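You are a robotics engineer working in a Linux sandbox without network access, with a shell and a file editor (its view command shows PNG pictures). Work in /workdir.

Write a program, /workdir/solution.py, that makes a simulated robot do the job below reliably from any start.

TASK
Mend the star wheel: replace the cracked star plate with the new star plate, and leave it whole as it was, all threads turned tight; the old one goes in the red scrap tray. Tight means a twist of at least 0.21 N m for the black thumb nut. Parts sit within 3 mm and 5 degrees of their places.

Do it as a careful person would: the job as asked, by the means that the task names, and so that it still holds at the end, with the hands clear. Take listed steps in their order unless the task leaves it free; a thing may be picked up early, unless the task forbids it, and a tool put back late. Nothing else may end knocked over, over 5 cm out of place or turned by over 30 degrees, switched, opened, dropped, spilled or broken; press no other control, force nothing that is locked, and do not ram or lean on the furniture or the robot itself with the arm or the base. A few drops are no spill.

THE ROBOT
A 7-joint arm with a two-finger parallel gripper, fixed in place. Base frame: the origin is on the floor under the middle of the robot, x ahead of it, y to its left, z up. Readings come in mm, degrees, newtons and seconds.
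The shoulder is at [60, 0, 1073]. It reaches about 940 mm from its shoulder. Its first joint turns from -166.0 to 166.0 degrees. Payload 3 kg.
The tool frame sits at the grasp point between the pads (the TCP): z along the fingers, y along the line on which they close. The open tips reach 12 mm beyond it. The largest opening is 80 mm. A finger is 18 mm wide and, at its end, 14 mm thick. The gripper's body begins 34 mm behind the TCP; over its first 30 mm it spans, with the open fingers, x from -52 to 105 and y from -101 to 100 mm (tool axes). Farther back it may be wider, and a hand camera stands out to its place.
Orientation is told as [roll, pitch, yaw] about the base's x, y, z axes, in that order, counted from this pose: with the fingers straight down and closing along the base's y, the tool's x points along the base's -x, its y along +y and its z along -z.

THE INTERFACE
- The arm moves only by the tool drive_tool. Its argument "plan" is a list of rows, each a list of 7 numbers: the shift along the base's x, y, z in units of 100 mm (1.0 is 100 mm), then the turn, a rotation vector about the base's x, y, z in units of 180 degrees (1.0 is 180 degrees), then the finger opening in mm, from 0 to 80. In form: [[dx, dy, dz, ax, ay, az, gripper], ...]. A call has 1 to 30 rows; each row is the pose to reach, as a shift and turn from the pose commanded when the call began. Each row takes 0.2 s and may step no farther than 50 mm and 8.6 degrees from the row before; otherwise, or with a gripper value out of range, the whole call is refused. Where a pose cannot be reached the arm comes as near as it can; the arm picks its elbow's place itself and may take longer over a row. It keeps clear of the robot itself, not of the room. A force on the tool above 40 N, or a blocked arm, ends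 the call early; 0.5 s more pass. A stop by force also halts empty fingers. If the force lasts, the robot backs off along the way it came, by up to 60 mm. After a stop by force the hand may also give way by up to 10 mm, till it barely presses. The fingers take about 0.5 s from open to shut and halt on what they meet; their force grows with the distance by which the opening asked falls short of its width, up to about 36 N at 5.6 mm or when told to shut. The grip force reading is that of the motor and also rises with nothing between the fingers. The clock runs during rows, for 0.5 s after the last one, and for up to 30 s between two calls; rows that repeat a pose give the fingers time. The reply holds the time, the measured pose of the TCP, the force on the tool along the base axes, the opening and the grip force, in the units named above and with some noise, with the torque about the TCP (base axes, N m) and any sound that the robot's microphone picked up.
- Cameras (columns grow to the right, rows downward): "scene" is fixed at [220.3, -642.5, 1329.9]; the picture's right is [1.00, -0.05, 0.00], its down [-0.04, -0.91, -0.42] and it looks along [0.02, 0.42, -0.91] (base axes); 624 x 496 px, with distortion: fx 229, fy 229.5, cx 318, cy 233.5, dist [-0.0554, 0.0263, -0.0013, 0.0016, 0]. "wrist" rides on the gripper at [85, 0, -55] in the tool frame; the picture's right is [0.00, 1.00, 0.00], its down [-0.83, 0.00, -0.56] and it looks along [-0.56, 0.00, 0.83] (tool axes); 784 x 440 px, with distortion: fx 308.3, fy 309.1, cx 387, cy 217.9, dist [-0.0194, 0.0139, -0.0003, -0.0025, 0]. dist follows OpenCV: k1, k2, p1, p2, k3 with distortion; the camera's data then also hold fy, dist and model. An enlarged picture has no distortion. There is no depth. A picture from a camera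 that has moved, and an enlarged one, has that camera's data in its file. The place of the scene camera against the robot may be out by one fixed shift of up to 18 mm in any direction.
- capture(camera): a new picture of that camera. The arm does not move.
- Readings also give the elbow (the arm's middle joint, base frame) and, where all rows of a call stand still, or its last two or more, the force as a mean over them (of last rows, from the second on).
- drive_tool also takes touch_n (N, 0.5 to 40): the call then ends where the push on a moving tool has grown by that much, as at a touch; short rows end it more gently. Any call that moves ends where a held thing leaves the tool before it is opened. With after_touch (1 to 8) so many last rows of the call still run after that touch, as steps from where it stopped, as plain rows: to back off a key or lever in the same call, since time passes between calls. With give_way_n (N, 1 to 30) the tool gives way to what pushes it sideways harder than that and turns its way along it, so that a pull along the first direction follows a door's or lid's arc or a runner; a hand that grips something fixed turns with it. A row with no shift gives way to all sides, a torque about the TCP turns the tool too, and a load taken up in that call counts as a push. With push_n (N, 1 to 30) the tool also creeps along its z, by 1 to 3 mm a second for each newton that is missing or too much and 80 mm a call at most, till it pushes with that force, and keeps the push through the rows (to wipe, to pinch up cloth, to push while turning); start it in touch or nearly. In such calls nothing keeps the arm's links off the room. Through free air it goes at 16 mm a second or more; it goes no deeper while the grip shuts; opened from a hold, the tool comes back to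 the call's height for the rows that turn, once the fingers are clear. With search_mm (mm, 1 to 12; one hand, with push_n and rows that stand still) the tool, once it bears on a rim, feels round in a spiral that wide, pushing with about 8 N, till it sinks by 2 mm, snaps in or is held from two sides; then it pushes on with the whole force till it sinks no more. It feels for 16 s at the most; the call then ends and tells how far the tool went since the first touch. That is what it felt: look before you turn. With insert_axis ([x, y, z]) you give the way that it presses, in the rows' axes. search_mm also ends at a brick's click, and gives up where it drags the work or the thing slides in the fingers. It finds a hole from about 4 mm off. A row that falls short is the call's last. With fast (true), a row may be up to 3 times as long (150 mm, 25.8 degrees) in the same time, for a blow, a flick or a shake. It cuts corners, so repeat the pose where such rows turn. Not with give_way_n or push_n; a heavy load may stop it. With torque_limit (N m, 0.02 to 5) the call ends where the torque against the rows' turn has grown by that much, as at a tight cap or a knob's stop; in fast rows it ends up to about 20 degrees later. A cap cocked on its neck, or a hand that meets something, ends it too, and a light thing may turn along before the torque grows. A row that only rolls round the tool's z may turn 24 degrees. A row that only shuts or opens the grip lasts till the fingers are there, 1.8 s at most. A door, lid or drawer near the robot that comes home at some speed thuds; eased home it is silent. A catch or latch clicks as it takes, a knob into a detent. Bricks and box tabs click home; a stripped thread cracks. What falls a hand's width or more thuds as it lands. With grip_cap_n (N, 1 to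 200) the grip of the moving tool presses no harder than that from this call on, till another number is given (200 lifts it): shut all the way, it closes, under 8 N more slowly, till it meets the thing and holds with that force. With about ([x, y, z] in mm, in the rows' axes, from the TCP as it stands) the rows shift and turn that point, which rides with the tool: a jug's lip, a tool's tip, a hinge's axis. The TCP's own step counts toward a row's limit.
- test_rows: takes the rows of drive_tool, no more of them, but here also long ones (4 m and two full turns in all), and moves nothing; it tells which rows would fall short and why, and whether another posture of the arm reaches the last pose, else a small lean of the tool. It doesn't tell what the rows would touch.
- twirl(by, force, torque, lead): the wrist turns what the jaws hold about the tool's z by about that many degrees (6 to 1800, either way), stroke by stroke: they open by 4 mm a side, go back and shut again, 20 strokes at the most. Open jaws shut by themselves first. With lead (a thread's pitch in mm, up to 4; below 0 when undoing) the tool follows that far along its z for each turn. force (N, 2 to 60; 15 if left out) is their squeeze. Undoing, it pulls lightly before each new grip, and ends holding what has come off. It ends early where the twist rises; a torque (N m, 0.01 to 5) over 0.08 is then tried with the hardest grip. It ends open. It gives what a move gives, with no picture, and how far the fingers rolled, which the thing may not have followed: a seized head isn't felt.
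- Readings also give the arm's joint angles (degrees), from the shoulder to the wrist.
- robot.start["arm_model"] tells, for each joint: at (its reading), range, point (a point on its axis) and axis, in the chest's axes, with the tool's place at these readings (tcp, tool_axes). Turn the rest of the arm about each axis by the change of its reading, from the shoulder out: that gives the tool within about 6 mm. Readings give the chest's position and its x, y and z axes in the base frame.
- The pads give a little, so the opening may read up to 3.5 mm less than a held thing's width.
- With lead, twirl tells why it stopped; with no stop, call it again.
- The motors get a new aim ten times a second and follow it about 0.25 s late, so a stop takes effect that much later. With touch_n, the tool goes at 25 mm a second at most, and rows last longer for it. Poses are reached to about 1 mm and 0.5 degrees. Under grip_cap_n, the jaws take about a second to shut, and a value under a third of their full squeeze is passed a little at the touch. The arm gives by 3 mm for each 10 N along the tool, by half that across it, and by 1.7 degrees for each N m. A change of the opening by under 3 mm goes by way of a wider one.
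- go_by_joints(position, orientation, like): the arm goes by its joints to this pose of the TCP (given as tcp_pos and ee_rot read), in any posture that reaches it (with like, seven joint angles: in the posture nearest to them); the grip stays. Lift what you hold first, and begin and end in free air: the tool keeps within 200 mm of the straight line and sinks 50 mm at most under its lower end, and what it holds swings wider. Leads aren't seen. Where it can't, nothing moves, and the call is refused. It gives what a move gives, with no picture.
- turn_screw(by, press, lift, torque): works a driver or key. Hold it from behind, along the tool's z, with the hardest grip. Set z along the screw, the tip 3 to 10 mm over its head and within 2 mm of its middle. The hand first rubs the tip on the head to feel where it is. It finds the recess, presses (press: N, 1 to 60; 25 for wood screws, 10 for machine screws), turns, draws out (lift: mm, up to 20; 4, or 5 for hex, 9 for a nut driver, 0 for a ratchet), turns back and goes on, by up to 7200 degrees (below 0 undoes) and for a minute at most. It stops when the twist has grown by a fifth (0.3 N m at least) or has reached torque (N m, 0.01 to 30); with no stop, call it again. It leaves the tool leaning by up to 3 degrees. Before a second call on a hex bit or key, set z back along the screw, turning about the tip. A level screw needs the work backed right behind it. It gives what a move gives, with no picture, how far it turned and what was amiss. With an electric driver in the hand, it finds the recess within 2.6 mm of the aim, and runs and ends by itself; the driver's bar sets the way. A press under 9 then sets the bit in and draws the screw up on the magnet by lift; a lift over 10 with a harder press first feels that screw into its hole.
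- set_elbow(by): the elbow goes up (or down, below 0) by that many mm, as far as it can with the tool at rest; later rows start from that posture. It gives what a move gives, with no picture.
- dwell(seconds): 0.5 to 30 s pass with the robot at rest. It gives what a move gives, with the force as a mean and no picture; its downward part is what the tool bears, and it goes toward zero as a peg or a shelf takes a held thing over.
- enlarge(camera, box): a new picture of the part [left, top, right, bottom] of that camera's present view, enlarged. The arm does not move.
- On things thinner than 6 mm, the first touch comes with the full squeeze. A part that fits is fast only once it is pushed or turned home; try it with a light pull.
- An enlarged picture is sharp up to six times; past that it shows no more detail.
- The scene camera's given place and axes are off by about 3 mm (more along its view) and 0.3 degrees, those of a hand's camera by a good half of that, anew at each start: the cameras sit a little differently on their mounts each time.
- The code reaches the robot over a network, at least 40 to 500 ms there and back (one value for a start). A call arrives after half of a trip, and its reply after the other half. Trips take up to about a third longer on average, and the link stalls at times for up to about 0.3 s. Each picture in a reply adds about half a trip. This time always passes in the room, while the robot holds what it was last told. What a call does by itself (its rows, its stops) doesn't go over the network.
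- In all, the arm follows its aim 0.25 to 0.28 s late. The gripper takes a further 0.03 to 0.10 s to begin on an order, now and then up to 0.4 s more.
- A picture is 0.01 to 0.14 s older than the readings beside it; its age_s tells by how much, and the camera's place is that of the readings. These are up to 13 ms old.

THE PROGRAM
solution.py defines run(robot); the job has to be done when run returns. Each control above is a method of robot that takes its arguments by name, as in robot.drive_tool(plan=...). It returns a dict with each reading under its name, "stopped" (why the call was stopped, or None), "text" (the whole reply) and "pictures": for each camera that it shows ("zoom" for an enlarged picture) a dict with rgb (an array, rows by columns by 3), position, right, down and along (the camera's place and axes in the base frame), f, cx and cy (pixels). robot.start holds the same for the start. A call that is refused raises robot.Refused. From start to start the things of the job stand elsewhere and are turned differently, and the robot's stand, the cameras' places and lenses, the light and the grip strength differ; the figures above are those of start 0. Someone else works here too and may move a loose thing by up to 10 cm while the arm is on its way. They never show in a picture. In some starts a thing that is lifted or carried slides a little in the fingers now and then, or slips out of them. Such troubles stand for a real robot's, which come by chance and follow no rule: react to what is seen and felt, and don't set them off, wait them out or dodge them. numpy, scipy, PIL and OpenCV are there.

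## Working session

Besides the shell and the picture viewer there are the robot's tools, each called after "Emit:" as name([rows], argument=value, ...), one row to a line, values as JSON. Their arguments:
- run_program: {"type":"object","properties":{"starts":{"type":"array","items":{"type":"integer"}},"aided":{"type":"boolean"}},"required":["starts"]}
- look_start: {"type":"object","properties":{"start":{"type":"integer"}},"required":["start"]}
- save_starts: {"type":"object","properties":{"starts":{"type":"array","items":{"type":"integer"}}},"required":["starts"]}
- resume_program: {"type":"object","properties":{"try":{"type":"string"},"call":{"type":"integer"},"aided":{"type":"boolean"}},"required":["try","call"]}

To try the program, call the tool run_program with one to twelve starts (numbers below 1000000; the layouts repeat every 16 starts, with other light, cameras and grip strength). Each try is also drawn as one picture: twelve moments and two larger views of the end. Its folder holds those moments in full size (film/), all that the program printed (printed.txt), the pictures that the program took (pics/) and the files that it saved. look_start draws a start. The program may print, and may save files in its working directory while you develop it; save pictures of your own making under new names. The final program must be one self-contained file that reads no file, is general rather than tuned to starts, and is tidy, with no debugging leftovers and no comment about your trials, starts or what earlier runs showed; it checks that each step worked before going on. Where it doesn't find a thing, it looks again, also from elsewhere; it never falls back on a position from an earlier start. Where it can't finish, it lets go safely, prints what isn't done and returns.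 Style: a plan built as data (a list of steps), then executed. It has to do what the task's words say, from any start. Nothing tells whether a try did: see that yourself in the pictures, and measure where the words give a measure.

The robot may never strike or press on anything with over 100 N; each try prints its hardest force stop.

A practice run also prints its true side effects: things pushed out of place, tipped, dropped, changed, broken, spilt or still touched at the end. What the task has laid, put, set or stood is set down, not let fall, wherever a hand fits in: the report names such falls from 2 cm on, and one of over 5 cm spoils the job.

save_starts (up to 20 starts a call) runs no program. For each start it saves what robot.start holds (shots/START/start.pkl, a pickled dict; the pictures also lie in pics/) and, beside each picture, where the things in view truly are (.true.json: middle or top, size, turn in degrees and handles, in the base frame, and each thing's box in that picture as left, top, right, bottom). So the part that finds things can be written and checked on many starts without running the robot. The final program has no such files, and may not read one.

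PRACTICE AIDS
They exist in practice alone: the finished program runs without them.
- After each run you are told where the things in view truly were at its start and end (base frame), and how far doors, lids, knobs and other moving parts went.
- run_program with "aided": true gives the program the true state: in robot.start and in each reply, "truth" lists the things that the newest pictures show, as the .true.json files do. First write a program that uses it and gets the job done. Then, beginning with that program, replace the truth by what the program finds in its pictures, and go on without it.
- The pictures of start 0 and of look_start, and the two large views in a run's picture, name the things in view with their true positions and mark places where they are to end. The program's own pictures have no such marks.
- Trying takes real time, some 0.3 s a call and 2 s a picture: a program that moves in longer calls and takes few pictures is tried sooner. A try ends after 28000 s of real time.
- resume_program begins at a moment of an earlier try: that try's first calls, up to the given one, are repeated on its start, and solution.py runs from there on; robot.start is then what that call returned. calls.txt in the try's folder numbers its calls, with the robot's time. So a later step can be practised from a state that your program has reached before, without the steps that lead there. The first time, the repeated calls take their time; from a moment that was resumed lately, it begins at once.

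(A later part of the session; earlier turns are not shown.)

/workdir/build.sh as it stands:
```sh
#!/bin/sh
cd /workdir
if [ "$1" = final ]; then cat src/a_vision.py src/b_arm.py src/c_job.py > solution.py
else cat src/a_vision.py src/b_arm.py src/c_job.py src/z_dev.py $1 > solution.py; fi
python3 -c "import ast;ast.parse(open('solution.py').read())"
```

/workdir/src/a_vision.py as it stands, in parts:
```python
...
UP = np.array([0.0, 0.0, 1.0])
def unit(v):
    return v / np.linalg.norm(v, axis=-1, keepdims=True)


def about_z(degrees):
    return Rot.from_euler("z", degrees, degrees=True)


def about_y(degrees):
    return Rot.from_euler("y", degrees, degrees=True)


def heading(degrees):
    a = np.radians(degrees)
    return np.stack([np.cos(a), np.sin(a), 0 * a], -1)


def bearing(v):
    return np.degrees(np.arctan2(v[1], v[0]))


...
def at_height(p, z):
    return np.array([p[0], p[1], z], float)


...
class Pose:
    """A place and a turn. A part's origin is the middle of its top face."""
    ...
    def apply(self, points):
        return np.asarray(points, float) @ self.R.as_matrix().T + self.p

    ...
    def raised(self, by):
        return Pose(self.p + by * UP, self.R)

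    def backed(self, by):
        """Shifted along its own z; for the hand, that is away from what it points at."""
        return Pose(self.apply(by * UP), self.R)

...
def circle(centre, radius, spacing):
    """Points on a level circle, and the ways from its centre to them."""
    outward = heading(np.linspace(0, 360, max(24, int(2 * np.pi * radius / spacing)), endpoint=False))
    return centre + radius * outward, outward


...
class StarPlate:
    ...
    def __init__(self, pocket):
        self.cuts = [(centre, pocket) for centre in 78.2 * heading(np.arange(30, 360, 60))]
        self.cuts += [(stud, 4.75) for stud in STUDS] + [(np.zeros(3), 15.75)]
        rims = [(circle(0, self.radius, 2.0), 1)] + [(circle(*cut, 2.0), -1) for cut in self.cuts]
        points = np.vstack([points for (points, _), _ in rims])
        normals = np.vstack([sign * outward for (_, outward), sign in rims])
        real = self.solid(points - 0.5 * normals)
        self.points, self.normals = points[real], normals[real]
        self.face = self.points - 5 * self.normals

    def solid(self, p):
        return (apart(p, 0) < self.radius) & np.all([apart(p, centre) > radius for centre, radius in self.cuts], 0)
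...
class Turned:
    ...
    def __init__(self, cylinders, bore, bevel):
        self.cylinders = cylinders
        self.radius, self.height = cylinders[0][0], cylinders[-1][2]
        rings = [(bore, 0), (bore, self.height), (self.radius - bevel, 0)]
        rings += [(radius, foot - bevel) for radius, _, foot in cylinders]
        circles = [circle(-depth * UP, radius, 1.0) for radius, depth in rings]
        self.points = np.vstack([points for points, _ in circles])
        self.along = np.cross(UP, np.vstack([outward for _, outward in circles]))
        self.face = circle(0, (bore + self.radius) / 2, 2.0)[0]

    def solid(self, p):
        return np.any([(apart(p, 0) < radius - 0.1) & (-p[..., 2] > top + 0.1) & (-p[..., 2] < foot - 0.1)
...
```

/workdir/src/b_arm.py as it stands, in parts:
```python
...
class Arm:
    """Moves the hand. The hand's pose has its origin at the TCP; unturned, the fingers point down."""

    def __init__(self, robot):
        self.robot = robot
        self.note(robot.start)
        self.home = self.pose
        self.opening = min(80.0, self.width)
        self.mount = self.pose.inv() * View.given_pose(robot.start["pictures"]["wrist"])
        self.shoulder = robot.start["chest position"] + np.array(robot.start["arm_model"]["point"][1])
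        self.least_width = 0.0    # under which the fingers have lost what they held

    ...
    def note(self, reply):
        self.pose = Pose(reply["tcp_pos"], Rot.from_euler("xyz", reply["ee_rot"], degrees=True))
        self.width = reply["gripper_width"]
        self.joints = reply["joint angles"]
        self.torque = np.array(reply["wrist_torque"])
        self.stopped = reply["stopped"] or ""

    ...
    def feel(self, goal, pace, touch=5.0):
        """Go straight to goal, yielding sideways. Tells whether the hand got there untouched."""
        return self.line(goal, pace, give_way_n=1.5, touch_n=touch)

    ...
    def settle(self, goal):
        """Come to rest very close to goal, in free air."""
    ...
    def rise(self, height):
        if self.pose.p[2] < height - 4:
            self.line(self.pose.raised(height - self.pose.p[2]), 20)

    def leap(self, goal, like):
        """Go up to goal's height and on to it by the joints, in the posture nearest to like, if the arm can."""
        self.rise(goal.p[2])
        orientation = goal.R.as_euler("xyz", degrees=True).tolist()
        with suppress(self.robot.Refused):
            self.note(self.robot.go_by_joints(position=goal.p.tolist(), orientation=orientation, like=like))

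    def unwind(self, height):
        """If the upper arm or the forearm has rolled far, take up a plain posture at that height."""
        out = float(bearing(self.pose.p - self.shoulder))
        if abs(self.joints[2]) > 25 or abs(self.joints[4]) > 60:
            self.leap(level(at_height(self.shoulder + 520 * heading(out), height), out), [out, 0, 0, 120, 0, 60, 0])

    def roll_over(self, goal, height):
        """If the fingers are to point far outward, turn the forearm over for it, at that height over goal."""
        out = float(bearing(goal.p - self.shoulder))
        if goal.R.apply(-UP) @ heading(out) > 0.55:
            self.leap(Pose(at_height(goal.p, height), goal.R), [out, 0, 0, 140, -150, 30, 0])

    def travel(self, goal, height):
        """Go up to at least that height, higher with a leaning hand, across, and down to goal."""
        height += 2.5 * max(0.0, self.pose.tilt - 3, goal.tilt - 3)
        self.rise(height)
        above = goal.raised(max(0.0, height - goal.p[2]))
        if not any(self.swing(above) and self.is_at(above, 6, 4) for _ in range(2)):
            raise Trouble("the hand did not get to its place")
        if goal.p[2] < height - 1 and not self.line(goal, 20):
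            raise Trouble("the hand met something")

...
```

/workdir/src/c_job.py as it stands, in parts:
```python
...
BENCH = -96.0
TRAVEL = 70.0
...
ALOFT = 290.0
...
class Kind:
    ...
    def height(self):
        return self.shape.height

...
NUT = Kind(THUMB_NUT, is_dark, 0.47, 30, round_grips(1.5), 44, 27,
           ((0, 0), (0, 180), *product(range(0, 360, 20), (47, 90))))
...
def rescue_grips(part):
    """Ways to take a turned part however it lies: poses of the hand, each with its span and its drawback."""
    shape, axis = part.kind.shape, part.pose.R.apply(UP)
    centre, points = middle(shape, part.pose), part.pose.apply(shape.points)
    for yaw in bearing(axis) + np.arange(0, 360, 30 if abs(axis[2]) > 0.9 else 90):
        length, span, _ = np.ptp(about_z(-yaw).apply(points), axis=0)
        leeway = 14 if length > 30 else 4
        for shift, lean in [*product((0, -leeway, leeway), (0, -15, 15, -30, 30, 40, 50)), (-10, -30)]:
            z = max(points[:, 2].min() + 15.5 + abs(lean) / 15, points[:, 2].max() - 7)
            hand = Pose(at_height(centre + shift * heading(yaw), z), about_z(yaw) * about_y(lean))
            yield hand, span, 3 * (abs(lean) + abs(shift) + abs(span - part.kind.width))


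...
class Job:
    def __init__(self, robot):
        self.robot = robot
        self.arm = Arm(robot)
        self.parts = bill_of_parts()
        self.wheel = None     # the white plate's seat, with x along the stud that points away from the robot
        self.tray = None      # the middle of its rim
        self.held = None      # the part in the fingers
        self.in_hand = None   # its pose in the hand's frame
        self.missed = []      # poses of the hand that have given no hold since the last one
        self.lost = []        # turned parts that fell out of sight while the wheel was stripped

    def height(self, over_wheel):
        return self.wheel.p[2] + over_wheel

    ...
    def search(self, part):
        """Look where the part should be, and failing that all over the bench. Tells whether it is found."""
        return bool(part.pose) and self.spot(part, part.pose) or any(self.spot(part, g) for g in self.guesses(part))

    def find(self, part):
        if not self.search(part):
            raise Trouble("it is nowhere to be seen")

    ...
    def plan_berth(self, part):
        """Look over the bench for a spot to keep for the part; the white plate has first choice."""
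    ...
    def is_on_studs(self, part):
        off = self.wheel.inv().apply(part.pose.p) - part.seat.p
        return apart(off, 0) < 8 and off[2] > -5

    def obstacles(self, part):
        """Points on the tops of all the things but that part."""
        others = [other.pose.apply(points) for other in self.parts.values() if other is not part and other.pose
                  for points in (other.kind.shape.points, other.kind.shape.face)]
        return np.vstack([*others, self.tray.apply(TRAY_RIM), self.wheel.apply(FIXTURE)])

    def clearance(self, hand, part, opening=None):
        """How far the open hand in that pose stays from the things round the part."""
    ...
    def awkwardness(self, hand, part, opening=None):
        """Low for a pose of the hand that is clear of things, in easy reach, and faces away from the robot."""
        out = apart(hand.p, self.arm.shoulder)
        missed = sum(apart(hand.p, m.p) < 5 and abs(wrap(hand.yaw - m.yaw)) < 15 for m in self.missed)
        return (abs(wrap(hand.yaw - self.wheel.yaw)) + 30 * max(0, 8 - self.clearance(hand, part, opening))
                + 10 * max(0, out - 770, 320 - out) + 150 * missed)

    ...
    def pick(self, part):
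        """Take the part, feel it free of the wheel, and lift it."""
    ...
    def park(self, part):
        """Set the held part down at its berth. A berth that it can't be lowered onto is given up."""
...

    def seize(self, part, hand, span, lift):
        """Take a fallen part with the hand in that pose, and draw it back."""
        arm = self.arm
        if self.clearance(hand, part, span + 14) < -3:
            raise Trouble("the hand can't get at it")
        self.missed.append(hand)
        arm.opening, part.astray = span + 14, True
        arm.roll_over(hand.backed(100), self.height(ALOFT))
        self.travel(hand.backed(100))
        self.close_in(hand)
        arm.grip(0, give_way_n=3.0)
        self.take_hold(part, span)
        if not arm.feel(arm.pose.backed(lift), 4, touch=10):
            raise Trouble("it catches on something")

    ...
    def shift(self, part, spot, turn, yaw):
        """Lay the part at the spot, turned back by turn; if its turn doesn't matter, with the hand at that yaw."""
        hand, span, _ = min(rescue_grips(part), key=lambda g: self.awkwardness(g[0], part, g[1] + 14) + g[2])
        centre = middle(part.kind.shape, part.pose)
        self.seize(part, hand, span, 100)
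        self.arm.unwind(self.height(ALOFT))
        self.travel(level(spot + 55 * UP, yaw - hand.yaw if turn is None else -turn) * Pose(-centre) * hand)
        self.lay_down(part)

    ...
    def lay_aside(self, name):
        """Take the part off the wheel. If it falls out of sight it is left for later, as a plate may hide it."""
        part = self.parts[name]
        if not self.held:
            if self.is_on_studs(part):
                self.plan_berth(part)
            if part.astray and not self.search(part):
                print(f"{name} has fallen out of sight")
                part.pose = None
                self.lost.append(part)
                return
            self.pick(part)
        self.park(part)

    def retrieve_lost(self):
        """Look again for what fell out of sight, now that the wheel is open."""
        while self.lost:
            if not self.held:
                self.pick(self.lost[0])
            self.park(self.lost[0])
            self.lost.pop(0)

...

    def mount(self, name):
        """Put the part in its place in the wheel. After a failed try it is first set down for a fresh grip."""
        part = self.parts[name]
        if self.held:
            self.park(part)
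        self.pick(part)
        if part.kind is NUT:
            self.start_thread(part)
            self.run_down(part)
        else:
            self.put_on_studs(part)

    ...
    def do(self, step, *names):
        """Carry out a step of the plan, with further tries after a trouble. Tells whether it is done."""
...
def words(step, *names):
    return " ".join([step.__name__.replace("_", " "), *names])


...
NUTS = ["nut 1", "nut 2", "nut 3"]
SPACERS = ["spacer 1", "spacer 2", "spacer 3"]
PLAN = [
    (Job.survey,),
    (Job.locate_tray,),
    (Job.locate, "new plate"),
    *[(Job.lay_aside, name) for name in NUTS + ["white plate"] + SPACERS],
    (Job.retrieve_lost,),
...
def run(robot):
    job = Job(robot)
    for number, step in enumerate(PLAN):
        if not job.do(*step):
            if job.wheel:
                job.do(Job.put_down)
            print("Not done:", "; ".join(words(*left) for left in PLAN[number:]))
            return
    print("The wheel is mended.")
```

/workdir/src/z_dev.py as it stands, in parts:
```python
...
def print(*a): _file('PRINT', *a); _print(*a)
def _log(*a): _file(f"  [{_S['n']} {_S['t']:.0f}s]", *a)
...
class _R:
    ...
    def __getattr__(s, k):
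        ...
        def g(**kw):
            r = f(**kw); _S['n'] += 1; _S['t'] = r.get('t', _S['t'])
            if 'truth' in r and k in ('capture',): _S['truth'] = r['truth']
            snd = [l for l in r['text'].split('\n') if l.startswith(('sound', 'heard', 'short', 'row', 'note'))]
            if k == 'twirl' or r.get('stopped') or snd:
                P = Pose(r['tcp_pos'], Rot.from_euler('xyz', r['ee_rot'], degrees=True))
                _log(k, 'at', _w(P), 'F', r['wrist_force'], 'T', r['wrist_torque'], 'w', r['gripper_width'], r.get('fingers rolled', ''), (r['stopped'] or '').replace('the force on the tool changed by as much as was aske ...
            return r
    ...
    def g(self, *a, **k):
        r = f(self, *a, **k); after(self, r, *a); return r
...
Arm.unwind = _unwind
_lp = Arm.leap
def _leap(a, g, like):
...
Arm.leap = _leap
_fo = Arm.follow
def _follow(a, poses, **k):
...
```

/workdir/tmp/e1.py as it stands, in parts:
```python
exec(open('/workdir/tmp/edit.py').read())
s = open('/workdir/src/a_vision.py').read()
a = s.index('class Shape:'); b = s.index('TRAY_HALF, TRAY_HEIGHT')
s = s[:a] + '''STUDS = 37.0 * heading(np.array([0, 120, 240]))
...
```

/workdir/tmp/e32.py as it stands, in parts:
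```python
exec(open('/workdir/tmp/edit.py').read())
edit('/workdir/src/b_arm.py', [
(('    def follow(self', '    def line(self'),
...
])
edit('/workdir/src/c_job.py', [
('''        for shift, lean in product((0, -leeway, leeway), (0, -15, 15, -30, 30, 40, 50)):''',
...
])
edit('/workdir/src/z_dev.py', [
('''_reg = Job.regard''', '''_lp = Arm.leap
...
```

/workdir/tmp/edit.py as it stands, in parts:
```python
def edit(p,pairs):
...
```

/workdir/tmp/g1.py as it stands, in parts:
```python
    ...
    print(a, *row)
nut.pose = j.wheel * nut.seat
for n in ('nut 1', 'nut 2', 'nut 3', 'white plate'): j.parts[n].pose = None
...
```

```bash
cd /workdir; for s in 3209 3202; do echo "#### $s"; sed -n '/== tuck/,$p' runs/034_start$s/log.txt | grep -v "not needed\|regard\|unwind\|confirm\|done;\|down: dz" | cut -c1-195 | head -75; done
```

```text
#### 3209
== tuck -84 -8
== lay_aside nut 1
  [95 283s] examine nut 1 close [-149.   -8.  -88.] top share 0.51 [] | true [([-82.1, -7.5, -87.0], 0), ([-18.3, 31.9, 9.0], 0), ([-18.5, -31.7, 9.0], 0)]
  [104 293s] examine nut 1 far [-149.   -8.  -96.] top share 0.89 [([-82.6, -7.6, -87.2], 0, -45), ([-126.3, -231.6, -62.2], 47, 175), ([105.8, 9.8, -89.3], 47, 13)] | true [([-82.1, -7.5, -87.0]
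  [113 312s] examine nut 1 close [-83.  -8. -87.] top share 0.86 [([-82.6, -7.6, -87.0], 0, -45)] | true [([-82.1, -7.5, -87.0], 0), ([-18.3, 31.9, 9.0], 0), ([-18.5, -31.7, 9.0], 0)]
  [120 325s] spot [-134.  568.  -96.]
  [120 325s] seize [-86.5  -6.6 -76.2] r[-70.2   9.3 150.5] tilt 50 span 27 clear 4.8
  [122 332s] leap [  19.    0.    0.  140. -150.   30.    0.] -> [47.8, -3.7, -41.5, 120.4, -131.9, -22.1, -63.2] OK
  [124 335s] FELL SHORT at [-160.9   11.7   97.8] r[-69.3   9.5 150.9] for [-160.4   13.4  -11.9] r[-70.2   9.3 150.5] [-37.9, 25.4, 55.2, 150.5, 4.3, -32.8, -209.2]
PRINT lay aside nut 1: the hand met something
  [128 348s] leap [ 18.   0.   0. 120.   0.  60.   0.] -> [14.4, -6.9, 3.5, 118.6, 0.4, 68.1, -0.6] OK
  [137 356s] examine nut 1 close [-83.  -8. -87.] top share 0.86 [([-82.5, -7.6, -87.2], 0, -45)] | true [([-82.1, -7.5, -87.0], 0), ([-18.3, 31.9, 9.0], 0), ([-18.5, -31.7, 9.0], 0)]
  [147 372s] spot [-134.  568.  -96.]
  [147 372s] seize [-86.5  -8.8 -76.4] r[  70.3    9.2 -150.7] tilt 50 span 27 clear 4.6
  [153 391s] hold nut 1 w 26.3 [ 0.   0.  -5.1] r[-51.9 -29.4 111.1] [9.1, 41.3, 7.5, 112.5, 110.3, 31.0, 29.9]
  [157 405s] leap [ 15.   0.   0. 120.   0.  60.   0.] -> [13.9, -6.7, 1.0, 118.2, -0.1, 68.6, 0.3] OK
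  [162 421s] drive_tool at [-133.4  569.4  -75.6] r[-52.3  29.5 111.8] F [-0.6, 0.1, 0.1] T [0.0, 0.01, 0.01] w 26.3  stopped in row 9: TOUCH 
  [167 431s] leap [ 78.   0.   0. 120.   0.  60.   0.] -> [75.4, -6.7, 2.4, 118.2, 0.4, 68.5, -0.3] OK
  [176 440s] examine nut 1 close [-131.  566.  -87.] top share 0.92 [([-131.1, 565.8, -87.8], 0, -45)] | true [([-130.8, 566.1, -87.0], 0), ([-18.3, 31.9, 9.0], 0), ([-18.5, -31.7, 9.0], 0)]
  [183 451s] hold nut 1 w 26.6 [-0.6  0.   1.4] r[0. 0. 0.] 
  [194 468s] drive_tool at [-148.5   -8.2  -81.3] r[ 0.   0.  -0.2] F [-0.2, -0.5, -0.1] T [-0.01, 0.0, 0.01] w 26.6  stopped in row 9: TOUCH 
== tuck -93 -14
== lay_aside nut 1
  [225 512s] examine nut 1 close [-149.   -8.  -88.] top share 0.97 [([-91.3, -13.9, -87.9], 0, -45)] | true [([-91.3, -13.8, -87.0], 0), ([-18.3, 31.9, 9.0], 0), ([-18.5, -31.7, 9.0], 0)]
  [232 524s] spot [-134.  568.  -96.]
  [232 524s] seize [-100.9  -16.5  -78.4] r[  3.9 -29.8  14.5] tilt 30 span 27 clear -0.9
  [236 536s] drive_tool at [-106.4  -19.   -69.8] r[  3.9 -30.2  13.9] F [-0.9, -2.0, 0.2] T [0.1, -0.06, -0.03] w 41.0  stopped in row 6: TOUCH 
PRINT lay aside nut 1: the fingers did not get round it
  [241 546s] leap [ 17.   0.   0. 120.   0.  60.   0.] -> [19.0, -6.8, -1.6, 118.4, 0.0, 68.6, 0.0] OK
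  [250 555s] examine nut 1 close [-91. -14. -88.] top share 0.90 [([-91.4, -14.2, -87.3], 0, -45)] | true [([-91.3, -13.8, -87.0], 0), ([-18.3, 31.9, 9.0], 0), ([-18.5, -31.7, 9.0], 0)]
  [260 570s] spot [-137.  566.  -96.]
  [260 570s] seize [-91.3 -14.  -76.5] r[-70.2   9.3 150.5] tilt 50 span 27 clear 4.7
  [262 577s] leap [  18.    0.    0.  140. -150.   30.    0.] -> [51.9, -3.7, -47.1, 120.7, -129.9, -22.9, -66.7] OK
  [264 580s] FELL SHORT at [-165.3    3.5   90. ] r[-69.3   8.9 150.6] for [-165.3    6.1  -12.2] r[-70.2   9.3 150.5] [-38.0, 26.8, 53.2, 150.2, 1.6, -33.2, -208.6]
PRINT lay aside nut 1: the hand met something
  [268 594s] leap [ 17.   0.   0. 120.   0.  60.   0.] -> [16.4, -6.8, 0.6, 118.4, 0.1, 68.4, 0.0] OK
  [277 603s] examine nut 1 close [-91. -14. -87.] top share 0.90 [([-91.5, -14.0, -87.2], 0, -45)] | true [([-91.3, -13.8, -87.0], 0), ([-18.3, 31.9, 9.0], 0), ([-18.5, -31.7, 9.0], 0)]
  [287 618s] spot [-137.  566.  -96.]
  [287 618s] seize [-91.5 -14.1 -76.4] r[  70.3    9.2 -150.7] tilt 50 span 27 clear 4.6
  [293 637s] hold nut 1 w 26.6 [ 2.   0.8 -1.7] r[-51.9 -29.9 110.9] [8.0, 41.2, 7.6, 113.0, 109.3, 31.7, 30.0]
  [297 650s] leap [ 14.   0.   0. 120.   0.  60.   0.] -> [14.0, -6.8, 0.2, 118.3, -0.2, 68.7, 0.2] OK
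  [302 667s] drive_tool at [-141.7  566.2  -76.8] r[-52.3  29.6 111.9] F [0.0, -0.1, -0.4] T [0.0, -0.02, 0.01] w 26.6  stopped in row 9: TOUCH 
  [307 677s] leap [ 78.   0.   0. 120.   0.  60.   0.] -> [74.5, -6.8, 3.4, 118.3, 0.6, 68.5, -0.2] OK
  [316 686s] examine nut 1 close [-142.  566.  -87.] top share 0.89 [([-140.8, 565.9, -88.3], 0, -45)] | true [([-140.7, 566.1, -87.0], 0), ([-18.3, 31.9, 9.0], 0), ([-18.5, -31.7, 9.0], 0)]
  [326 700s] hold nut 1 w 26.8 [-0.7  0.   1.1] r[0. 0. 0.] 
  [337 717s] drive_tool at [-148.6   -8.4  -81.1] r[ 0.1  0.1 -0.1] F [0.5, 0.8, 0.0] T [0.02, 0.01, 0.0] w 26.8  stopped in row 10: TOUCH 
== tuck -89 12
== lay_aside nut 1
  [368 762s] examine nut 1 close [-149.   -8.  -88.] top share 0.46 [] | true [([-87.7, 12.3, -87.0], 0), ([-18.3, 31.9, 9.0], 0), ([-18.5, -31.7, 9.0], 0)]
  [377 772s] examine nut 1 far [-149.   -8.  -96.] top share 0.95 [([-88.1, 12.9, -87.4], 0, -45), ([-90.6, -163.1, -84.9], 47, 92), ([-128.2, -226.6, -57.7], 47, 176)] | true [([-87.7, 12.3, -87
  [386 789s] examine nut 1 close [-88.  13. -87.] top share 0.95 [([-87.8, 12.6, -87.6], 0, -45)] | true [([-87.7, 12.3, -87.0], 0), ([-18.3, 31.9, 9.0], 0), ([-18.5, -31.7, 9.0], 0)]
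  [393 803s] spot [-134.  568.  -96.]
  [393 803s] seize [-87.8  12.6 -76.8] r[  70.3    9.2 -150.7] tilt 50 span 27 clear 4.5
  [395 808s] leap [  17.    0.    0.  140. -150.   30.    0.] -> [82.2, -32.2, -66.1, 138.3, 19.5, 21.0, 113.9] OK
  [401 821s] hold nut 1 w 26.9 [ 1.1 -0.5 -2.5] r[-51.2 -30.  110.9] [139.4, -72.6, -119.4, 123.0, 30.0, -15.3, 70.5]
  [405 836s] leap [ 16.   0.   0. 120.   0.  60.   0.] -> [16.7, -6.7, -0.4, 118.3, 0.2, 68.5, -0.1] OK
  [410 852s] drive_tool at [-133.7  572.5  -77.2] r[-51.8  29.5 112.1] F [0.3, -0.3, -0.4] T [0.0, 0.0, -0.03] w 26.9  stopped in row 10: TOUCH 
  [415 862s] leap [ 78.   0.   0. 120.   0.  60.   0.] -> [75.3, -6.8, 2.7, 118.3, 0.2, 68.5, 0.0] OK
  [424 871s] examine nut 1 close [-133.  572.  -88.] top share 0.91 [([-133.1, 571.1, -87.7], 0, -45)] | true [([-132.9, 571.1, -87.0], 0), ([-18.3, 31.9, 9.0], 0), ([-18.5, -31.7, 9.0], 0)]
  [434 885s] hold nut 1 w 27.1 [0.3 0.  1.1] r[0. 0. 0.] 
  [446 902s] drive_tool at [-149.3   -8.4  -80.7] r[ 0.2 -0.1 -0.2] F [-0.2, -0.4, -0.1] T [0.05, -0.04, 0.02] w 27.1  stopped in row 9: TOUCH 
== tuck -100 0
== lay_aside nut 1
  [477 946s] examine nut 1 close [-149.   -8.  -88.] top share 0.97 [([-98.3, -0.5, -87.7], 0, -45)] | true [([-98.3, -1.1, -87.0], 0), ([-18.3, 31.9, 9.0], 0), ([-18.5, -31.7, 9.0], 0)]
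  [484 958s] spot [-134.  568.  -96.]
  [484 958s] seize [-108.    -3.1  -78.2] r[  3.9 -29.8  14.5] tilt 30 span 27 clear 2.6
  [492 974s] hold nut 1 w 26.8 [ 7.9  0.5 -5.9] r[-15.6  27.  -58.6] [35.2, 40.2, -15.2, 115.0, 91.3, 26.0, -119.6]
  [496 987s] leap [ 16.   0.   0. 120.   0.  60.   0.] -> [16.3, -6.8, 0.0, 118.3, -0.1, 68.7, -0.1] OK
  [501 1002s] drive_tool at [-128.7  562.4  -78.7] r[ 31.4 -17.8 117.7] F [-0.3, 0.0, 0.2] T [0.0, 0.01, 0.0] w 27.3  stopped in row 10: TOUCH 
  [506 1014s] leap [ 74.   0.   0. 120.   0.  60.   0.] -> [71.3, -6.9, 2.9, 118.5, 0.5, 68.3, -0.2] OK
  [515 1022s] examine nut 1 close [-134.  571.  -88.] top share 0.88 [([-134.2, 570.7, -87.8], 0, -45)] | true [([-134.3, 571.1, -87.0], 0), ([-18.3, 31.9, 9.0], 0), ([-18.5, -31.7, 9.0], 0)]
  [522 1033s] hold nut 1 w 27.2 [0.1 0.  0.9] r[0. 0. 0.] 
  [533 1050s] drive_tool at [-149.3   -8.5  -80.8] r[-0.1  0.  -0.3] F [0.6, 0.3, 0.4] T [0.01, 0.01, 0.02] w 27.2  stopped in row 8: TOUCH 
PRINT The wheel is mended.
#### 3202
== tuck -84 -8
== lay_aside nut 1
  [93 296s] examine nut 1 close [-150.   -8.  -88.] top share 0.52 [] | true [([-83.0, -7.6, -86.8], 0), ([-18.5, 32.6, 9.2], 0), ([-18.7, -32.5, 9.2], 0)]
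  [102 305s] examine nut 1 far [-150.   -8.  -96.] top share 0.85 [([-82.4, -7.9, -88.4], 0, -45)] | true [([-83.0, -7.6, -86.8], 0), ([-18.5, 32.6, 9.2], 0), ([-18.7, -32.5, 9.2], 0)]
  [111 325s] examine nut 1 close [-82.  -8. -88.] top share 0.85 [([-82.8, -8.2, -87.9], 0, -45)] | true [([-83.0, -7.6, -86.8], 0), ([-18.5, 32.6, 9.2], 0), ([-18.7, -32.5, 9.2], 0)]
  [117 337s] spot [-186.  150.  -96.]
  [117 337s] seize [-86.6  -9.3 -77.1] r[  70.3    9.2 -150.7] tilt 50 span 27 clear 4.1
  [119 343s] leap [  46.    0.    0.  140. -150.   30.    0.] -> [2.3, 6.7, 33.8, 109.0, -139.2, -24.6, -57.0] OK
  [126 357s] hold nut 1 w 26.4 [-0.  -0.  -4.5] r[-52.  -29.9 110.8] [-8.4, 72.6, 52.6, 100.9, -156.0, 16.8, -86.7]
  [129 367s] drive_tool at [-162.3  -27.6  220.2] r[  70.5    9.2 -150.2] F [-2.7, 1.1, 0.9] T [-0.12, -0.08, -0.09] w 0.1  stopped in row 14: the held thing left the tool ['heard: thud']
PRINT lay aside nut 1: it slipped out of the fingers
  [133 376s] leap [ 46.   0.   0. 120.   0.  60.   0.] -> [40.2, -7.0, 5.4, 118.6, 0.5, 68.0, -0.4] OK
  [142 384s] examine nut 1 close [-159.  -27.  209.] top share 0.50 [] | true [([-268.4, -72.1, -86.8], 180), ([-18.5, 32.6, 9.2], 0), ([-18.7, -32.5, 9.2], 0)]
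  [151 394s] examine nut 1 far [-159.  -27.  -96.] top share 0.88 [([-267.3, -71.9, -88.2], 180, -45), ([-115.9, -242.6, -83.2], 47, 174)] | true [([-268.4, -72.1, -86.8], 180), ([-18.5, 32.6, 9.
  [160 411s] examine nut 1 close [-267.  -72.  -88.] top share 0.82 [([-267.8, -71.6, -87.7], 180, -45)] | true [([-268.4, -72.1, -86.8], 180), ([-18.5, 32.6, 9.2], 0), ([-18.7, -32.5, 9.2], 0)]
  [169 420s] examine nut 1 close [-268.  -72.  -88.] top share 0.81 [([-267.8, -71.7, -87.5], 180, -45)] | true [([-268.4, -72.1, -86.8], 180), ([-18.5, 32.6, 9.2], 0), ([-18.7, -32.5, 9.2], 0)]
  [175 431s] spot [-186.  150.  -96.]
  [175 431s] seize [-267.8  -71.7  -80. ] r[ 0.   0.  14.9] tilt 0 span 27 clear 50.0
  [183 446s] hold nut 1 w 27.2 [  0.2   0.3 -15. ] r[ 89.9 155.8  -0.3] [39.7, 28.2, 1.4, 137.3, -1.9, 14.6, -17.2]
  [187 458s] drive_tool at [-186.   141.3   69.5] r[  0.3  -0.  105.5] F [-1.2, 0.2, 0.1] T [0.01, -0.02, 0.0] w 0.0  stopped in row 14: the held thing left the tool ['heard: thud']
PRINT lay aside nut 1: it slipped out of the fingers
  [198 473s] examine nut 1 close [-186.  141.   62.] top share 0.18 [] | true [([-202.3, 65.6, -86.8], 180), ([-18.5, 32.6, 9.2], 0), ([-18.7, -32.5, 9.2], 0)]
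  [207 484s] examine nut 1 far [-186.  141.  -96.] top share 0.89 [([-201.8, 64.7, -87.0], 180, -45), ([-68.7, 259.0, -80.5], 47, -171), ([-93.9, 9.8, -33.9], 47, -180)] | true [([-202.3, 65.6, -
  [216 501s] examine nut 1 close [-202.   65.  -87.] top share 0.86 [([-202.5, 65.2, -87.3], 180, -45)] | true [([-202.3, 65.6, -86.8], 180), ([-18.5, 32.6, 9.2], 0), ([-18.7, -32.5, 9.2], 0)]
  [225 511s] examine nut 1 close [-203.   65.  -87.] top share 0.86 [([-202.7, 65.2, -86.7], 180, -45)] | true [([-202.3, 65.6, -86.8], 180), ([-18.5, 32.6, 9.2], 0), ([-18.7, -32.5, 9.2], 0)]
  [231 523s] spot [-189.  164.  -96.]
  [231 523s] seize [-202.7   65.2  -79.2] r[ 0.   0.  14.9] tilt 0 span 27 clear 50.8
  [239 538s] hold nut 1 w 26.7 [ -0.    0.1 -15.3] r[ 90.3 155.4   0.2] [48.6, 35.2, 6.5, 122.1, -9.5, 23.5, 2.4]
  [246 557s] drive_tool at [-187.3  165.1  -79.4] r[  0.2   0.  110. ] F [0.0, 0.1, -0.2] T [-0.01, -0.03, -0.03] w 26.7  stopped in row 7: TOUCH 
  [251 568s] leap [ 65.   0.   0. 120.   0.  60.   0.] -> [63.5, -6.7, 1.8, 118.3, 0.1, 68.4, -0.1] OK
  [260 578s] examine nut 1 close [-187.  165.  -87.] top share 0.86 [([-187.3, 165.2, -87.4], 180, -45)] | true [([-187.2, 165.3, -86.8], 180), ([-18.5, 32.6, 9.2], 0), ([-18.7, -32.5, 9.2], 0)]
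  [260 578s] seize [-187.3  165.2  -78.5] r[ 28.7 -20.1 107.1] tilt 30 span 27 clear 2.2
  [267 596s] hold nut 1 w 26.7 [ -8.5   0.2 -14.9] r[  -0.4 -149.9    0.1] [39.7, 44.1, 20.9, 109.1, 25.9, 37.0, -121.6]
  [271 608s] drive_tool at [-189.1  163.6  -78.5] r[-49.8  34.6 100.9] F [0.3, -0.1, -0.4] T [0.01, -0.03, -0.02] w 26.7  stopped in row 7: TOUCH 
  [276 620s] leap [ 67.   0.   0. 120.   0.  60.   0.] -> [65.6, -6.9, 1.3, 118.6, 0.2, 68.2, -0.1] OK
  [285 629s] examine nut 1 close [-186.  155.  -80.] top share 0.76 [([-186.7, 157.9, -81.6], 90, 111)] | true [([-186.5, 157.5, -80.8], 90), ([-18.5, 32.6, 9.2], 0), ([-18.7, -32.5, 9.2], 0)]
  [285 629s] seize [-184.4  151.8  -78.5] r[ 29.1 -19.8 108.6] tilt 30 span 27 clear 2.2
  [295 650s] hold nut 1 w 26.9 [-2.3  0.4 -2.6] r[ -0.5 -60.1   0.1] [38.7, 44.2, 20.4, 108.2, 24.3, 39.1, -122.6]
  [299 662s] drive_tool at [-188.5  163.8  -78.6] r[-50.2  33.6 102.3] F [-0.3, -0.7, 0.1] T [-0.02, -0.03, 0.01] w 26.8  stopped in row 9: TOUCH 
  [304 673s] leap [ 67.   0.   0. 120.   0.  60.   0.] -> [67.5, -6.9, -0.7, 118.6, -0.2, 68.2, 0.2] OK
  [313 682s] examine nut 1 close [-188.  162.  -86.] top share 0.93 [([-188.3, 163.1, -87.9], 0, -45)] | true [([-187.9, 163.1, -86.8], 0), ([-18.5, 32.6, 9.2], 0), ([-18.7, -32.5, 9.2], 0)]
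  [323 696s] hold nut 1 w 27.2 [0.2 0.  1.2] r[0. 0. 0.] 
  [337 714s] drive_tool at [-149.9   -8.2  -81.2] r[ 0.   0.1 -0.3] F [0.0, -0.8, 0.3] T [0.02, 0.02, 0.01] w 27.2  stopped in row 10: TOUCH 
== tuck -93 -14
== lay_aside nut 1
  [368 759s] examine nut 1 close [-150.   -8.  -88.] top share 0.95 [([-92.0, -14.8, -87.5], 0, -45)] | true [([-91.5, -14.6, -86.8], 0), ([-18.5, 32.6, 9.2], 0), ([-18.7, -32.5, 9.2], 0)]
  [374 770s] spot [-186.  150.  -96.]
  [374 770s] seize [-101.7  -17.4  -78. ] r[  3.9 -29.8  14.5] tilt 30 span 27 clear -0.3
  [381 784s] drive_tool at [-106.3  -19.   -71. ] r[  4.3 -30.6  14.7] F [-0.6, -1.2, 0.1] T [0.08, -0.1, 0.01] w 41.3  stopped in row 7: TOUCH 
PRINT lay aside nut 1: the fingers did not get round it
  [395 801s] examine nut 1 close [-92. -15. -88.] top share 0.88 [([-92.0, -14.9, -87.5], 0, -45)] | true [([-91.5, -14.6, -86.8], 0), ([-18.5, 32.6, 9.2], 0), ([-18.7, -32.5, 9.2], 0)]
  [404 816s] spot [-186.  150.  -96.]
  [404 816s] seize [-91.7 -15.  -76.7] r[-70.2   9.3 150.5] tilt 50 span 27 clear 4.6
  [406 822s] leap [  50.    0.    0.  140. -150.   30.    0.] -> [40.2, -8.1, 5.9, 133.6, -64.6, 13.0, -105.0] OK
  [414 837s] hold nut 1 w 26.5 [ 2.4  0.5 -1.6] r[-64.4 -16.9 138.1] [35.4, 45.2, 12.2, 106.1, -140.4, 26.9, -33.7]
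  [418 852s] leap [ 50.   0.   0. 120.   0.  60.   0.] -> [44.6, -6.9, 4.8, 118.5, 0.7, 68.3, -0.7] OK
  [423 867s] drive_tool at [-185.   150.6  -75.8] r[-47.2  33.6 100.8] F [-0.1, -1.0, -0.2] T [-0.02, 0.04, 0.04] w 26.7  stopped in row 9: TOUCH 
  [438 889s] examine nut 1 close [-186.  151.  -87.] top share 0.93 [([-185.0, 150.5, -88.0], 0, -45)] | true [([-185.1, 150.4, -86.8], 0), ([-18.5, 32.6, 9.2], 0), ([-18.7, -32.5, 9.2], 0)]
  [448 903s] hold nut 1 w 27.5 [0.1 0.  2.1] r[0. 0. 0.] 
  [459 918s] drive_tool at [-149.7   -8.6  -82.1] r[ 0.3  0.2 -0.1] F [-0.2, -0.1, 0.1] T [0.01, 0.03, -0.01] w 27.5  stopped in row 9: TOUCH 
== tuck -89 12
== lay_aside nut 1
  [487 961s] examine nut 1 close [-149.   -9.  -88.] top share 0.41 [] | true [([-87.2, 12.3, -86.8], 0), ([-18.5, 32.6, 9.2], 0), ([-18.7, -32.5, 9.2], 0)]
  [496 971s] examine nut 1 far [-149.   -9.  -96.] top share 0.88 [([-87.9, 12.6, -87.6], 0, -45), ([-45.9, 63.4, -47.2], 90, -54), ([-113.5, -240.8, -88.0], 47, 174)] | true [([-87.2, 12.3, -86.
  [505 989s] examine nut 1 close [-88.  13. -88.] top share 0.90 [([-87.7, 12.5, -87.6], 0, -45)] | true [([-87.2, 12.3, -86.8], 0), ([-18.5, 32.6, 9.2], 0), ([-18.7, -32.5, 9.2], 0)]
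  [511 1001s] spot [-186.  150.  -96.]
  [511 1001s] seize [-87.7  12.5 -76.7] r[  70.3    9.2 -150.7] tilt 50 span 27 clear 4.5
  [513 1008s] leap [  48.    0.    0.  140. -150.   30.    0.] -> [14.1, 5.4, 24.0, 109.6, -138.8, -23.6, -55.2] OK
  [519 1021s] hold nut 1 w 27.1 [ 1.9 -0.5 -1.2] r[-51.7 -30.3 110.9] [-6.6, 72.4, 52.8, 101.7, -155.4, 18.6, -85.5]
  [522 1032s] leap [ 48.   0.   0. 120.   0.  60.   0.] -> [10.1, 6.0, 28.1, 109.0, -139.7, -23.7, -54.5] REFUSED
  [523 1036s] FELL SHORT at [-170.2   75.9  238.8] r[-65.1  17.  138. ] for [-186.   149.9  187.5] r[-46.9  33.8 100.7] [126.3, 45.8, -80.8, 98.3, -164.1, -32.9, 40.0]
  [524 1037s] FELL SHORT at [-170.6   76.2  237.6] r[-65.   16.9 137.9] for [-186.   149.9  187.5] r[-46.9  33.8 100.7] [126.4, 45.7, -80.8, 98.5, -164.0, -32.7, 40.0]
PRINT lay aside nut 1: the hand did not get to its place
  [526 1039s] FELL SHORT at [-170.5   76.2  239.9] r[-65.   16.7 138.1] for [-170.6   76.2  290. ] r[-65.   16.8 138. ] [126.4, 45.6, -80.9, 98.3, -164.0, -32.9, 39.9]
  [526 1039s] leap [ 56.   0.   0. 120.   0.  60.   0.] -> [126.4, 45.6, -80.9, 98.3, -164.0, -32.9, 39.9] REFUSED
```

```bash
cd /workdir; cat > tmp/e33.py <<'EOF'
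exec(open('/workdir/tmp/edit.py').read())
edit('/workdir/src/b_arm.py', [
(('    def leap(self', '    def travel(self'),
'''    def unwind(self, height):
        """If the upper arm or the forearm has rolled far, take up a plain posture at that height."""
        if abs(self.joints[2]) > 25 or abs(self.joints[4]) > 60:
            self.rise(height)
            out = float(bearing(self.pose.p - self.shoulder))
            place = at_height(self.shoulder + 520 * heading(out), height).tolist()
            with suppress(self.robot.Refused):
                self.note(self.robot.go_by_joints(position=place, orientation=[0, 0, out],
                                                  like=[out, 0, 0, 120, 0, 60, 0]))

'''),
])
edit('/workdir/src/a_vision.py', [
('''        self.face = self.points - 5 * self.normals
''', '''        self.face = self.points - 5 * self.normals
        self.skin = np.vstack([self.points, self.face, self.points - self.height * UP])
'''),
('''        self.face = circle(0, (bore + self.radius) / 2, 2.0)[0]
''', '''        self.face = circle(0, (bore + self.radius) / 2, 2.0)[0]
        self.skin = np.vstack([self.points, self.face])
'''),
])
edit('/workdir/src/c_job.py', [
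('(0, -15, 15, -30, 30, 40, 50)), (-10, -30)]:', '(0, -15, 15, -30, 30)), (-10, -30)]:'),
('''        arm.roll_over(hand.backed(100), self.height(ALOFT))
''', ''),
('''        self.seize(part, hand, span, 100)
        self.arm.unwind(self.height(ALOFT))
''', '''        self.seize(part, hand, span, 100)
'''),
(('        """Points on the tops of all', '        return np.vstack([*others'),
'''        """Points on all the things but that part."""
        others = [other.pose.apply(other.kind.shape.skin)
                  for other in self.parts.values() if other is not part and other.pose]
'''),
('''    def __init__(self, robot):
        self.robot = robot
        self.arm = Arm(robot)
''', '''    def __init__(self, robot, plan):
        self.robot = robot
        self.plan = list(plan)    # the steps still to come
        self.arm = Arm(robot)
'''),
('# turned parts that fell out of sight while the wheel was stripped', '# turned parts that are out of sight or reach till the wheel is stripped'),
('''    def seize(self, part, hand, span, lift):''',
'''    def rescue_grip(self, part):
        """The best way to take the turned part as it lies: whether it is barred, the hand's pose and the span."""
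        options = [(self.clearance(hand, part, span + 14) < 0, self.awkwardness(hand, part, span + 14) + drawback,
                    hand, span) for hand, span, drawback in rescue_grips(part)]
        is_barred, _, hand, span = min(options, key=lambda option: option[:2])
        return is_barred, hand, span

    def is_out_of_reach(self, part):
        """Whether a part has fallen out of sight, or a nut lies so far under the white plate that it bars the hand."""
        if part.astray and not self.search(part):
            return True
        return (part.kind is NUT and not self.is_on_studs(part) and self.is_on_studs(self.parts["white plate"])
                and self.rescue_grip(part)[0])

    def seize(self, part, hand, span, lift):'''),
('''        hand, span, _ = min(rescue_grips(part), key=lambda g: self.awkwardness(g[0], part, g[1] + 14) + g[2])
''', '''        _, hand, span = self.rescue_grip(part)
'''),
(('''        """Take the part off the wheel. If it falls''', '''                part.pose = None'''),
'''        """Take the part off the wheel. If it gets out of reach it is left till the wheel is open."""
        part = self.parts[name]
        if not self.held:
            if self.is_on_studs(part):
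                self.plan_berth(part)
            if self.is_out_of_reach(part):
                print(f"{name} is out of reach for now")
'''),
('"""Look again for what fell out of sight, now that the wheel is open."""', '"""Look again for what was out of reach, now that the wheel is open."""'),
('''    def mount(self, name):''', '''    def reopen(self, name):
        """Plan to take off what covers that nut, to fetch it out, and to build the wheel up again."""
        layers = NUTS + ["white plate"] + (SPACERS if self.parts[name].astray else [])
        covers = [other for other in layers if other != name and self.is_on_studs(self.parts[other])]
        print(f"{name} is out of reach; the wheel is opened again")
        self.plan[:0] = [*[(Job.lay_aside, other) for other in covers + [name]], (Job.retrieve_lost,),
                         *[(Job.mount, other) for other in covers[::-1] + [name]]]

    def mount(self, name):'''),
('''            self.park(part)
        self.pick(part)
        if part.kind is NUT:
''', '''            self.park(part)
        if part.kind is NUT and self.is_out_of_reach(part):
            self.reopen(name)
            return
        self.pick(part)
        if part.kind is NUT:
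'''),
(('''    job = Job(robot)''', '''            return
    print("The wheel'''),
'''    job = Job(robot, PLAN)
    while job.plan:
        step = job.plan.pop(0)
        if not job.do(*step):
            if job.wheel:
                job.do(Job.put_down)
            print("Not done:", "; ".join(words(*left) for left in [step, *job.plan]))
'''),
])
edit('/workdir/src/z_dev.py', [
(('_lp = Arm.leap', '_fo = Arm.follow'), ''),
('''            r = f(**kw); _S''', '''            try: r = f(**kw)
            except s.Refused as e: _log('REFUSED', k, str(e)[:300]); raise
            _S'''),
])
EOF
python3 tmp/e33.py; sed -i 's/^    return min(rescue_grips.*/    b, h, s = j.rescue_grip(part); return h, s, b/' tmp/g1.py; python3 tmp/g1.py; sed -i 's/^nut.pose = j.wheel \* nut.seat$/j.parts["white plate"].pose = j.wheel * Pose([-153,143,-86]); j.parts["nut 2"].pose = j.wheel * Pose([-124,-85,-80]); j.parts["nut 3"].pose = j.wheel * Pose([-189,-65,-80])\nfor v in (-40,-20,0,20,40):\n    row = []\n    for u in (-79,-83,-88,-94,-100):\n        nut.pose = j.wheel * Pose([u, v, -80]); row.append(show(nut))\n    print("open", v, *row)/' tmp/g1.py; python3 tmp/g1.py | grep open
```

```text
nut, upright
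180 -10.2(y-165 l 30) -11.4(y -15 l-30)  -7.5(y  15 l-30)  -3.7(y  15 l-30)   0.3(y -15 l-30)   1.8(y -15 l-30)   2.2(y -15 l-30)   3.9(y -15 l-15)
165                   -10.0(y -15 l-30)  -5.6(y -15 l-30)  -1.3(y -15 l-30)   2.2(y -15 l-30)   2.2(y -15 l-30)   2.2(y -15 l-30)   7.5(y -15 l-15)
150                                                         1.1(y -15 l-30)   2.2(y -15 l-30)   2.2(y -15 l-30)   5.4(y -15 l-15)   8.9(y -15 l-15)
135                                                                                             2.2(y -15 l-30)   2.2(y -15 l-30)   7.5(y -45 l-15)
120                                                        -3.7(y -45 l-30)   0.3(y -45 l-30)   1.8(y -45 l-30)   2.2(y -45 l-30)   3.9(y -45 l-15)
90  -2.6(y -75 l-30)  -2.3(y -75 l-30)   0.5(y-105 l-30)   1.3(y -75 l-30)   2.2(y -75 l-30)   2.2(y -75 l-30)   5.4(y -75 l-15)   9.0(y -75 l-15)
240                                                        -3.7(y  75 l-30)   0.3(y  75 l-30)   1.8(y  75 l-30)   1.5(y  15 l-30)   3.9(y  45 l-15)
spacer lying, axis at 0
180                                                        10.2(y   0 l-15)  11.5(y   0 l-15)   8.4(y   0 l-15)  12.5(y   0 l  0)   9.0(y   0 l  0)
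150                                                                                                              12.5(y -30 l  0)  12.5(y -30 l  0)
120                                                                                                              12.5(y -60 l  0)   8.5(y -60 l  0)
spacer lying, axis at 45
180                                                         2.2(y  45 l-30)   2.1(y  45 l-15)   5.1(y  45 l-15)   6.6(y  45 l-15)   8.0(y  45 l-15)
150                                                                                             2.2(y  15 l-30)   6.1(y  15 l-15)   7.8(y  15 l-15)
120                                                                           0.8(y  75 l 15)   0.2(y  75 l 15)   1.8(y -15 l  0)   6.1(y -15 l-15)
spacer lying, axis at 90
180   3.5(y  -0 l -0)   3.5(y  -0 l -0)   6.3(y  -0 l-15)   7.2(y  -0 l-15)   8.9(y  -0 l-15)   9.1(y  -0 l-15)  11.2(y  -0 l-15)   9.0(y  -0 l -0)
150                                                                                             3.2(y -30 l -0)   8.6(y -30 l -0)  12.5(y -30 l -0)
120                                                                                             3.5(y -60 l -0)   8.4(y -60 l-15)   8.5(y -60 l -0)
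open -40  -1.1(y  15 l-15)   2.7(y  15 l-15)   7.4(y  15 l-15)   9.2(y  15 l-15)  10.7(y  15 l-15)
open -20  -2.5(y  15 l-15)   0.5(y  15 l-15)   4.7(y  15 l-15)   8.9(y  15 l-15)   9.3(y  15 l-15)
open 0   0.2(y -15 l  0)   1.3(y -15 l  0)   0.2(y -15 l  0)   2.9(y  15 l-15)   8.7(y -15 l-15)
open 20  -2.5(y -15 l-15)   0.5(y -15 l-15)   4.7(y -15 l-15)   8.9(y -15 l-15)   9.3(y -15 l-15)
open 40  -1.1(y -15 l-15)   2.7(y -15 l-15)   3.5(y -15 l-15)   4.9(y -15 l-15)   2.7(y -15 l  0)
```

```bash
cd /workdir; cat > tmp/tuck3.py <<'EOF'


# dev: push a nut under the wheel's overhang with the shut fingers, in the course of a whole job
def tuck(j, name, u, v):
    a, p = j.arm, j.parts[name]
    j.find(p)
    goal = j.wheel.apply([float(u), float(v), BENCH + 17.5]); start = at_height(p.pose.p, goal[2])
    way = unit(goal - start); R = about_z(bearing(way)) * about_y(-30)
    a.opening = 8.0
    j.travel(Pose(start - 40 * way, R).raised(30)); a.settle(Pose(start - 40 * way, R))
    a.feel(Pose(goal - 26 * way, R), 3, touch=8)
    a.feel(Pose(goal - 60 * way, R), 5, touch=8)
    a.rise(j.height(TRAVEL + 60)); a.opening = 44.0
    a.unwind(j.height(ALOFT))
def vary(j):
    rng = np.random.default_rng(int(abs(j.arm.mount.p[0] * 1e6)))
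    u, v = str(round(rng.uniform(-97, -82))), str(round(rng.uniform(-22, 22)))
    k = int(rng.integers(4))
    _log('VARIANT', k, u, v)
    def before(step, *extra): i = j.plan.index(step); j.plan[i:i] = extra
    before((Job.lay_aside, 'nut 2'), (tuck, 'nut 1', str(round(rng.uniform(-112, -102))), v), (Job.lay_aside, 'nut 1'))
    if k == 0: before((Job.lay_aside, 'nut 2'), (tuck, 'nut 1', u, v), (Job.lay_aside, 'nut 1'))
    elif k == 1: before((Job.mount, 'nut 2'), (tuck, 'nut 2', u, '-18'))
    else: before((Job.mount, 'nut 1'), (tuck, 'nut 1', u, v))
PLAN = PLAN[:3] + [(vary,)] + PLAN[3:]
EOF
./build.sh tmp/tuck3.py
```

```text
(no output)
```

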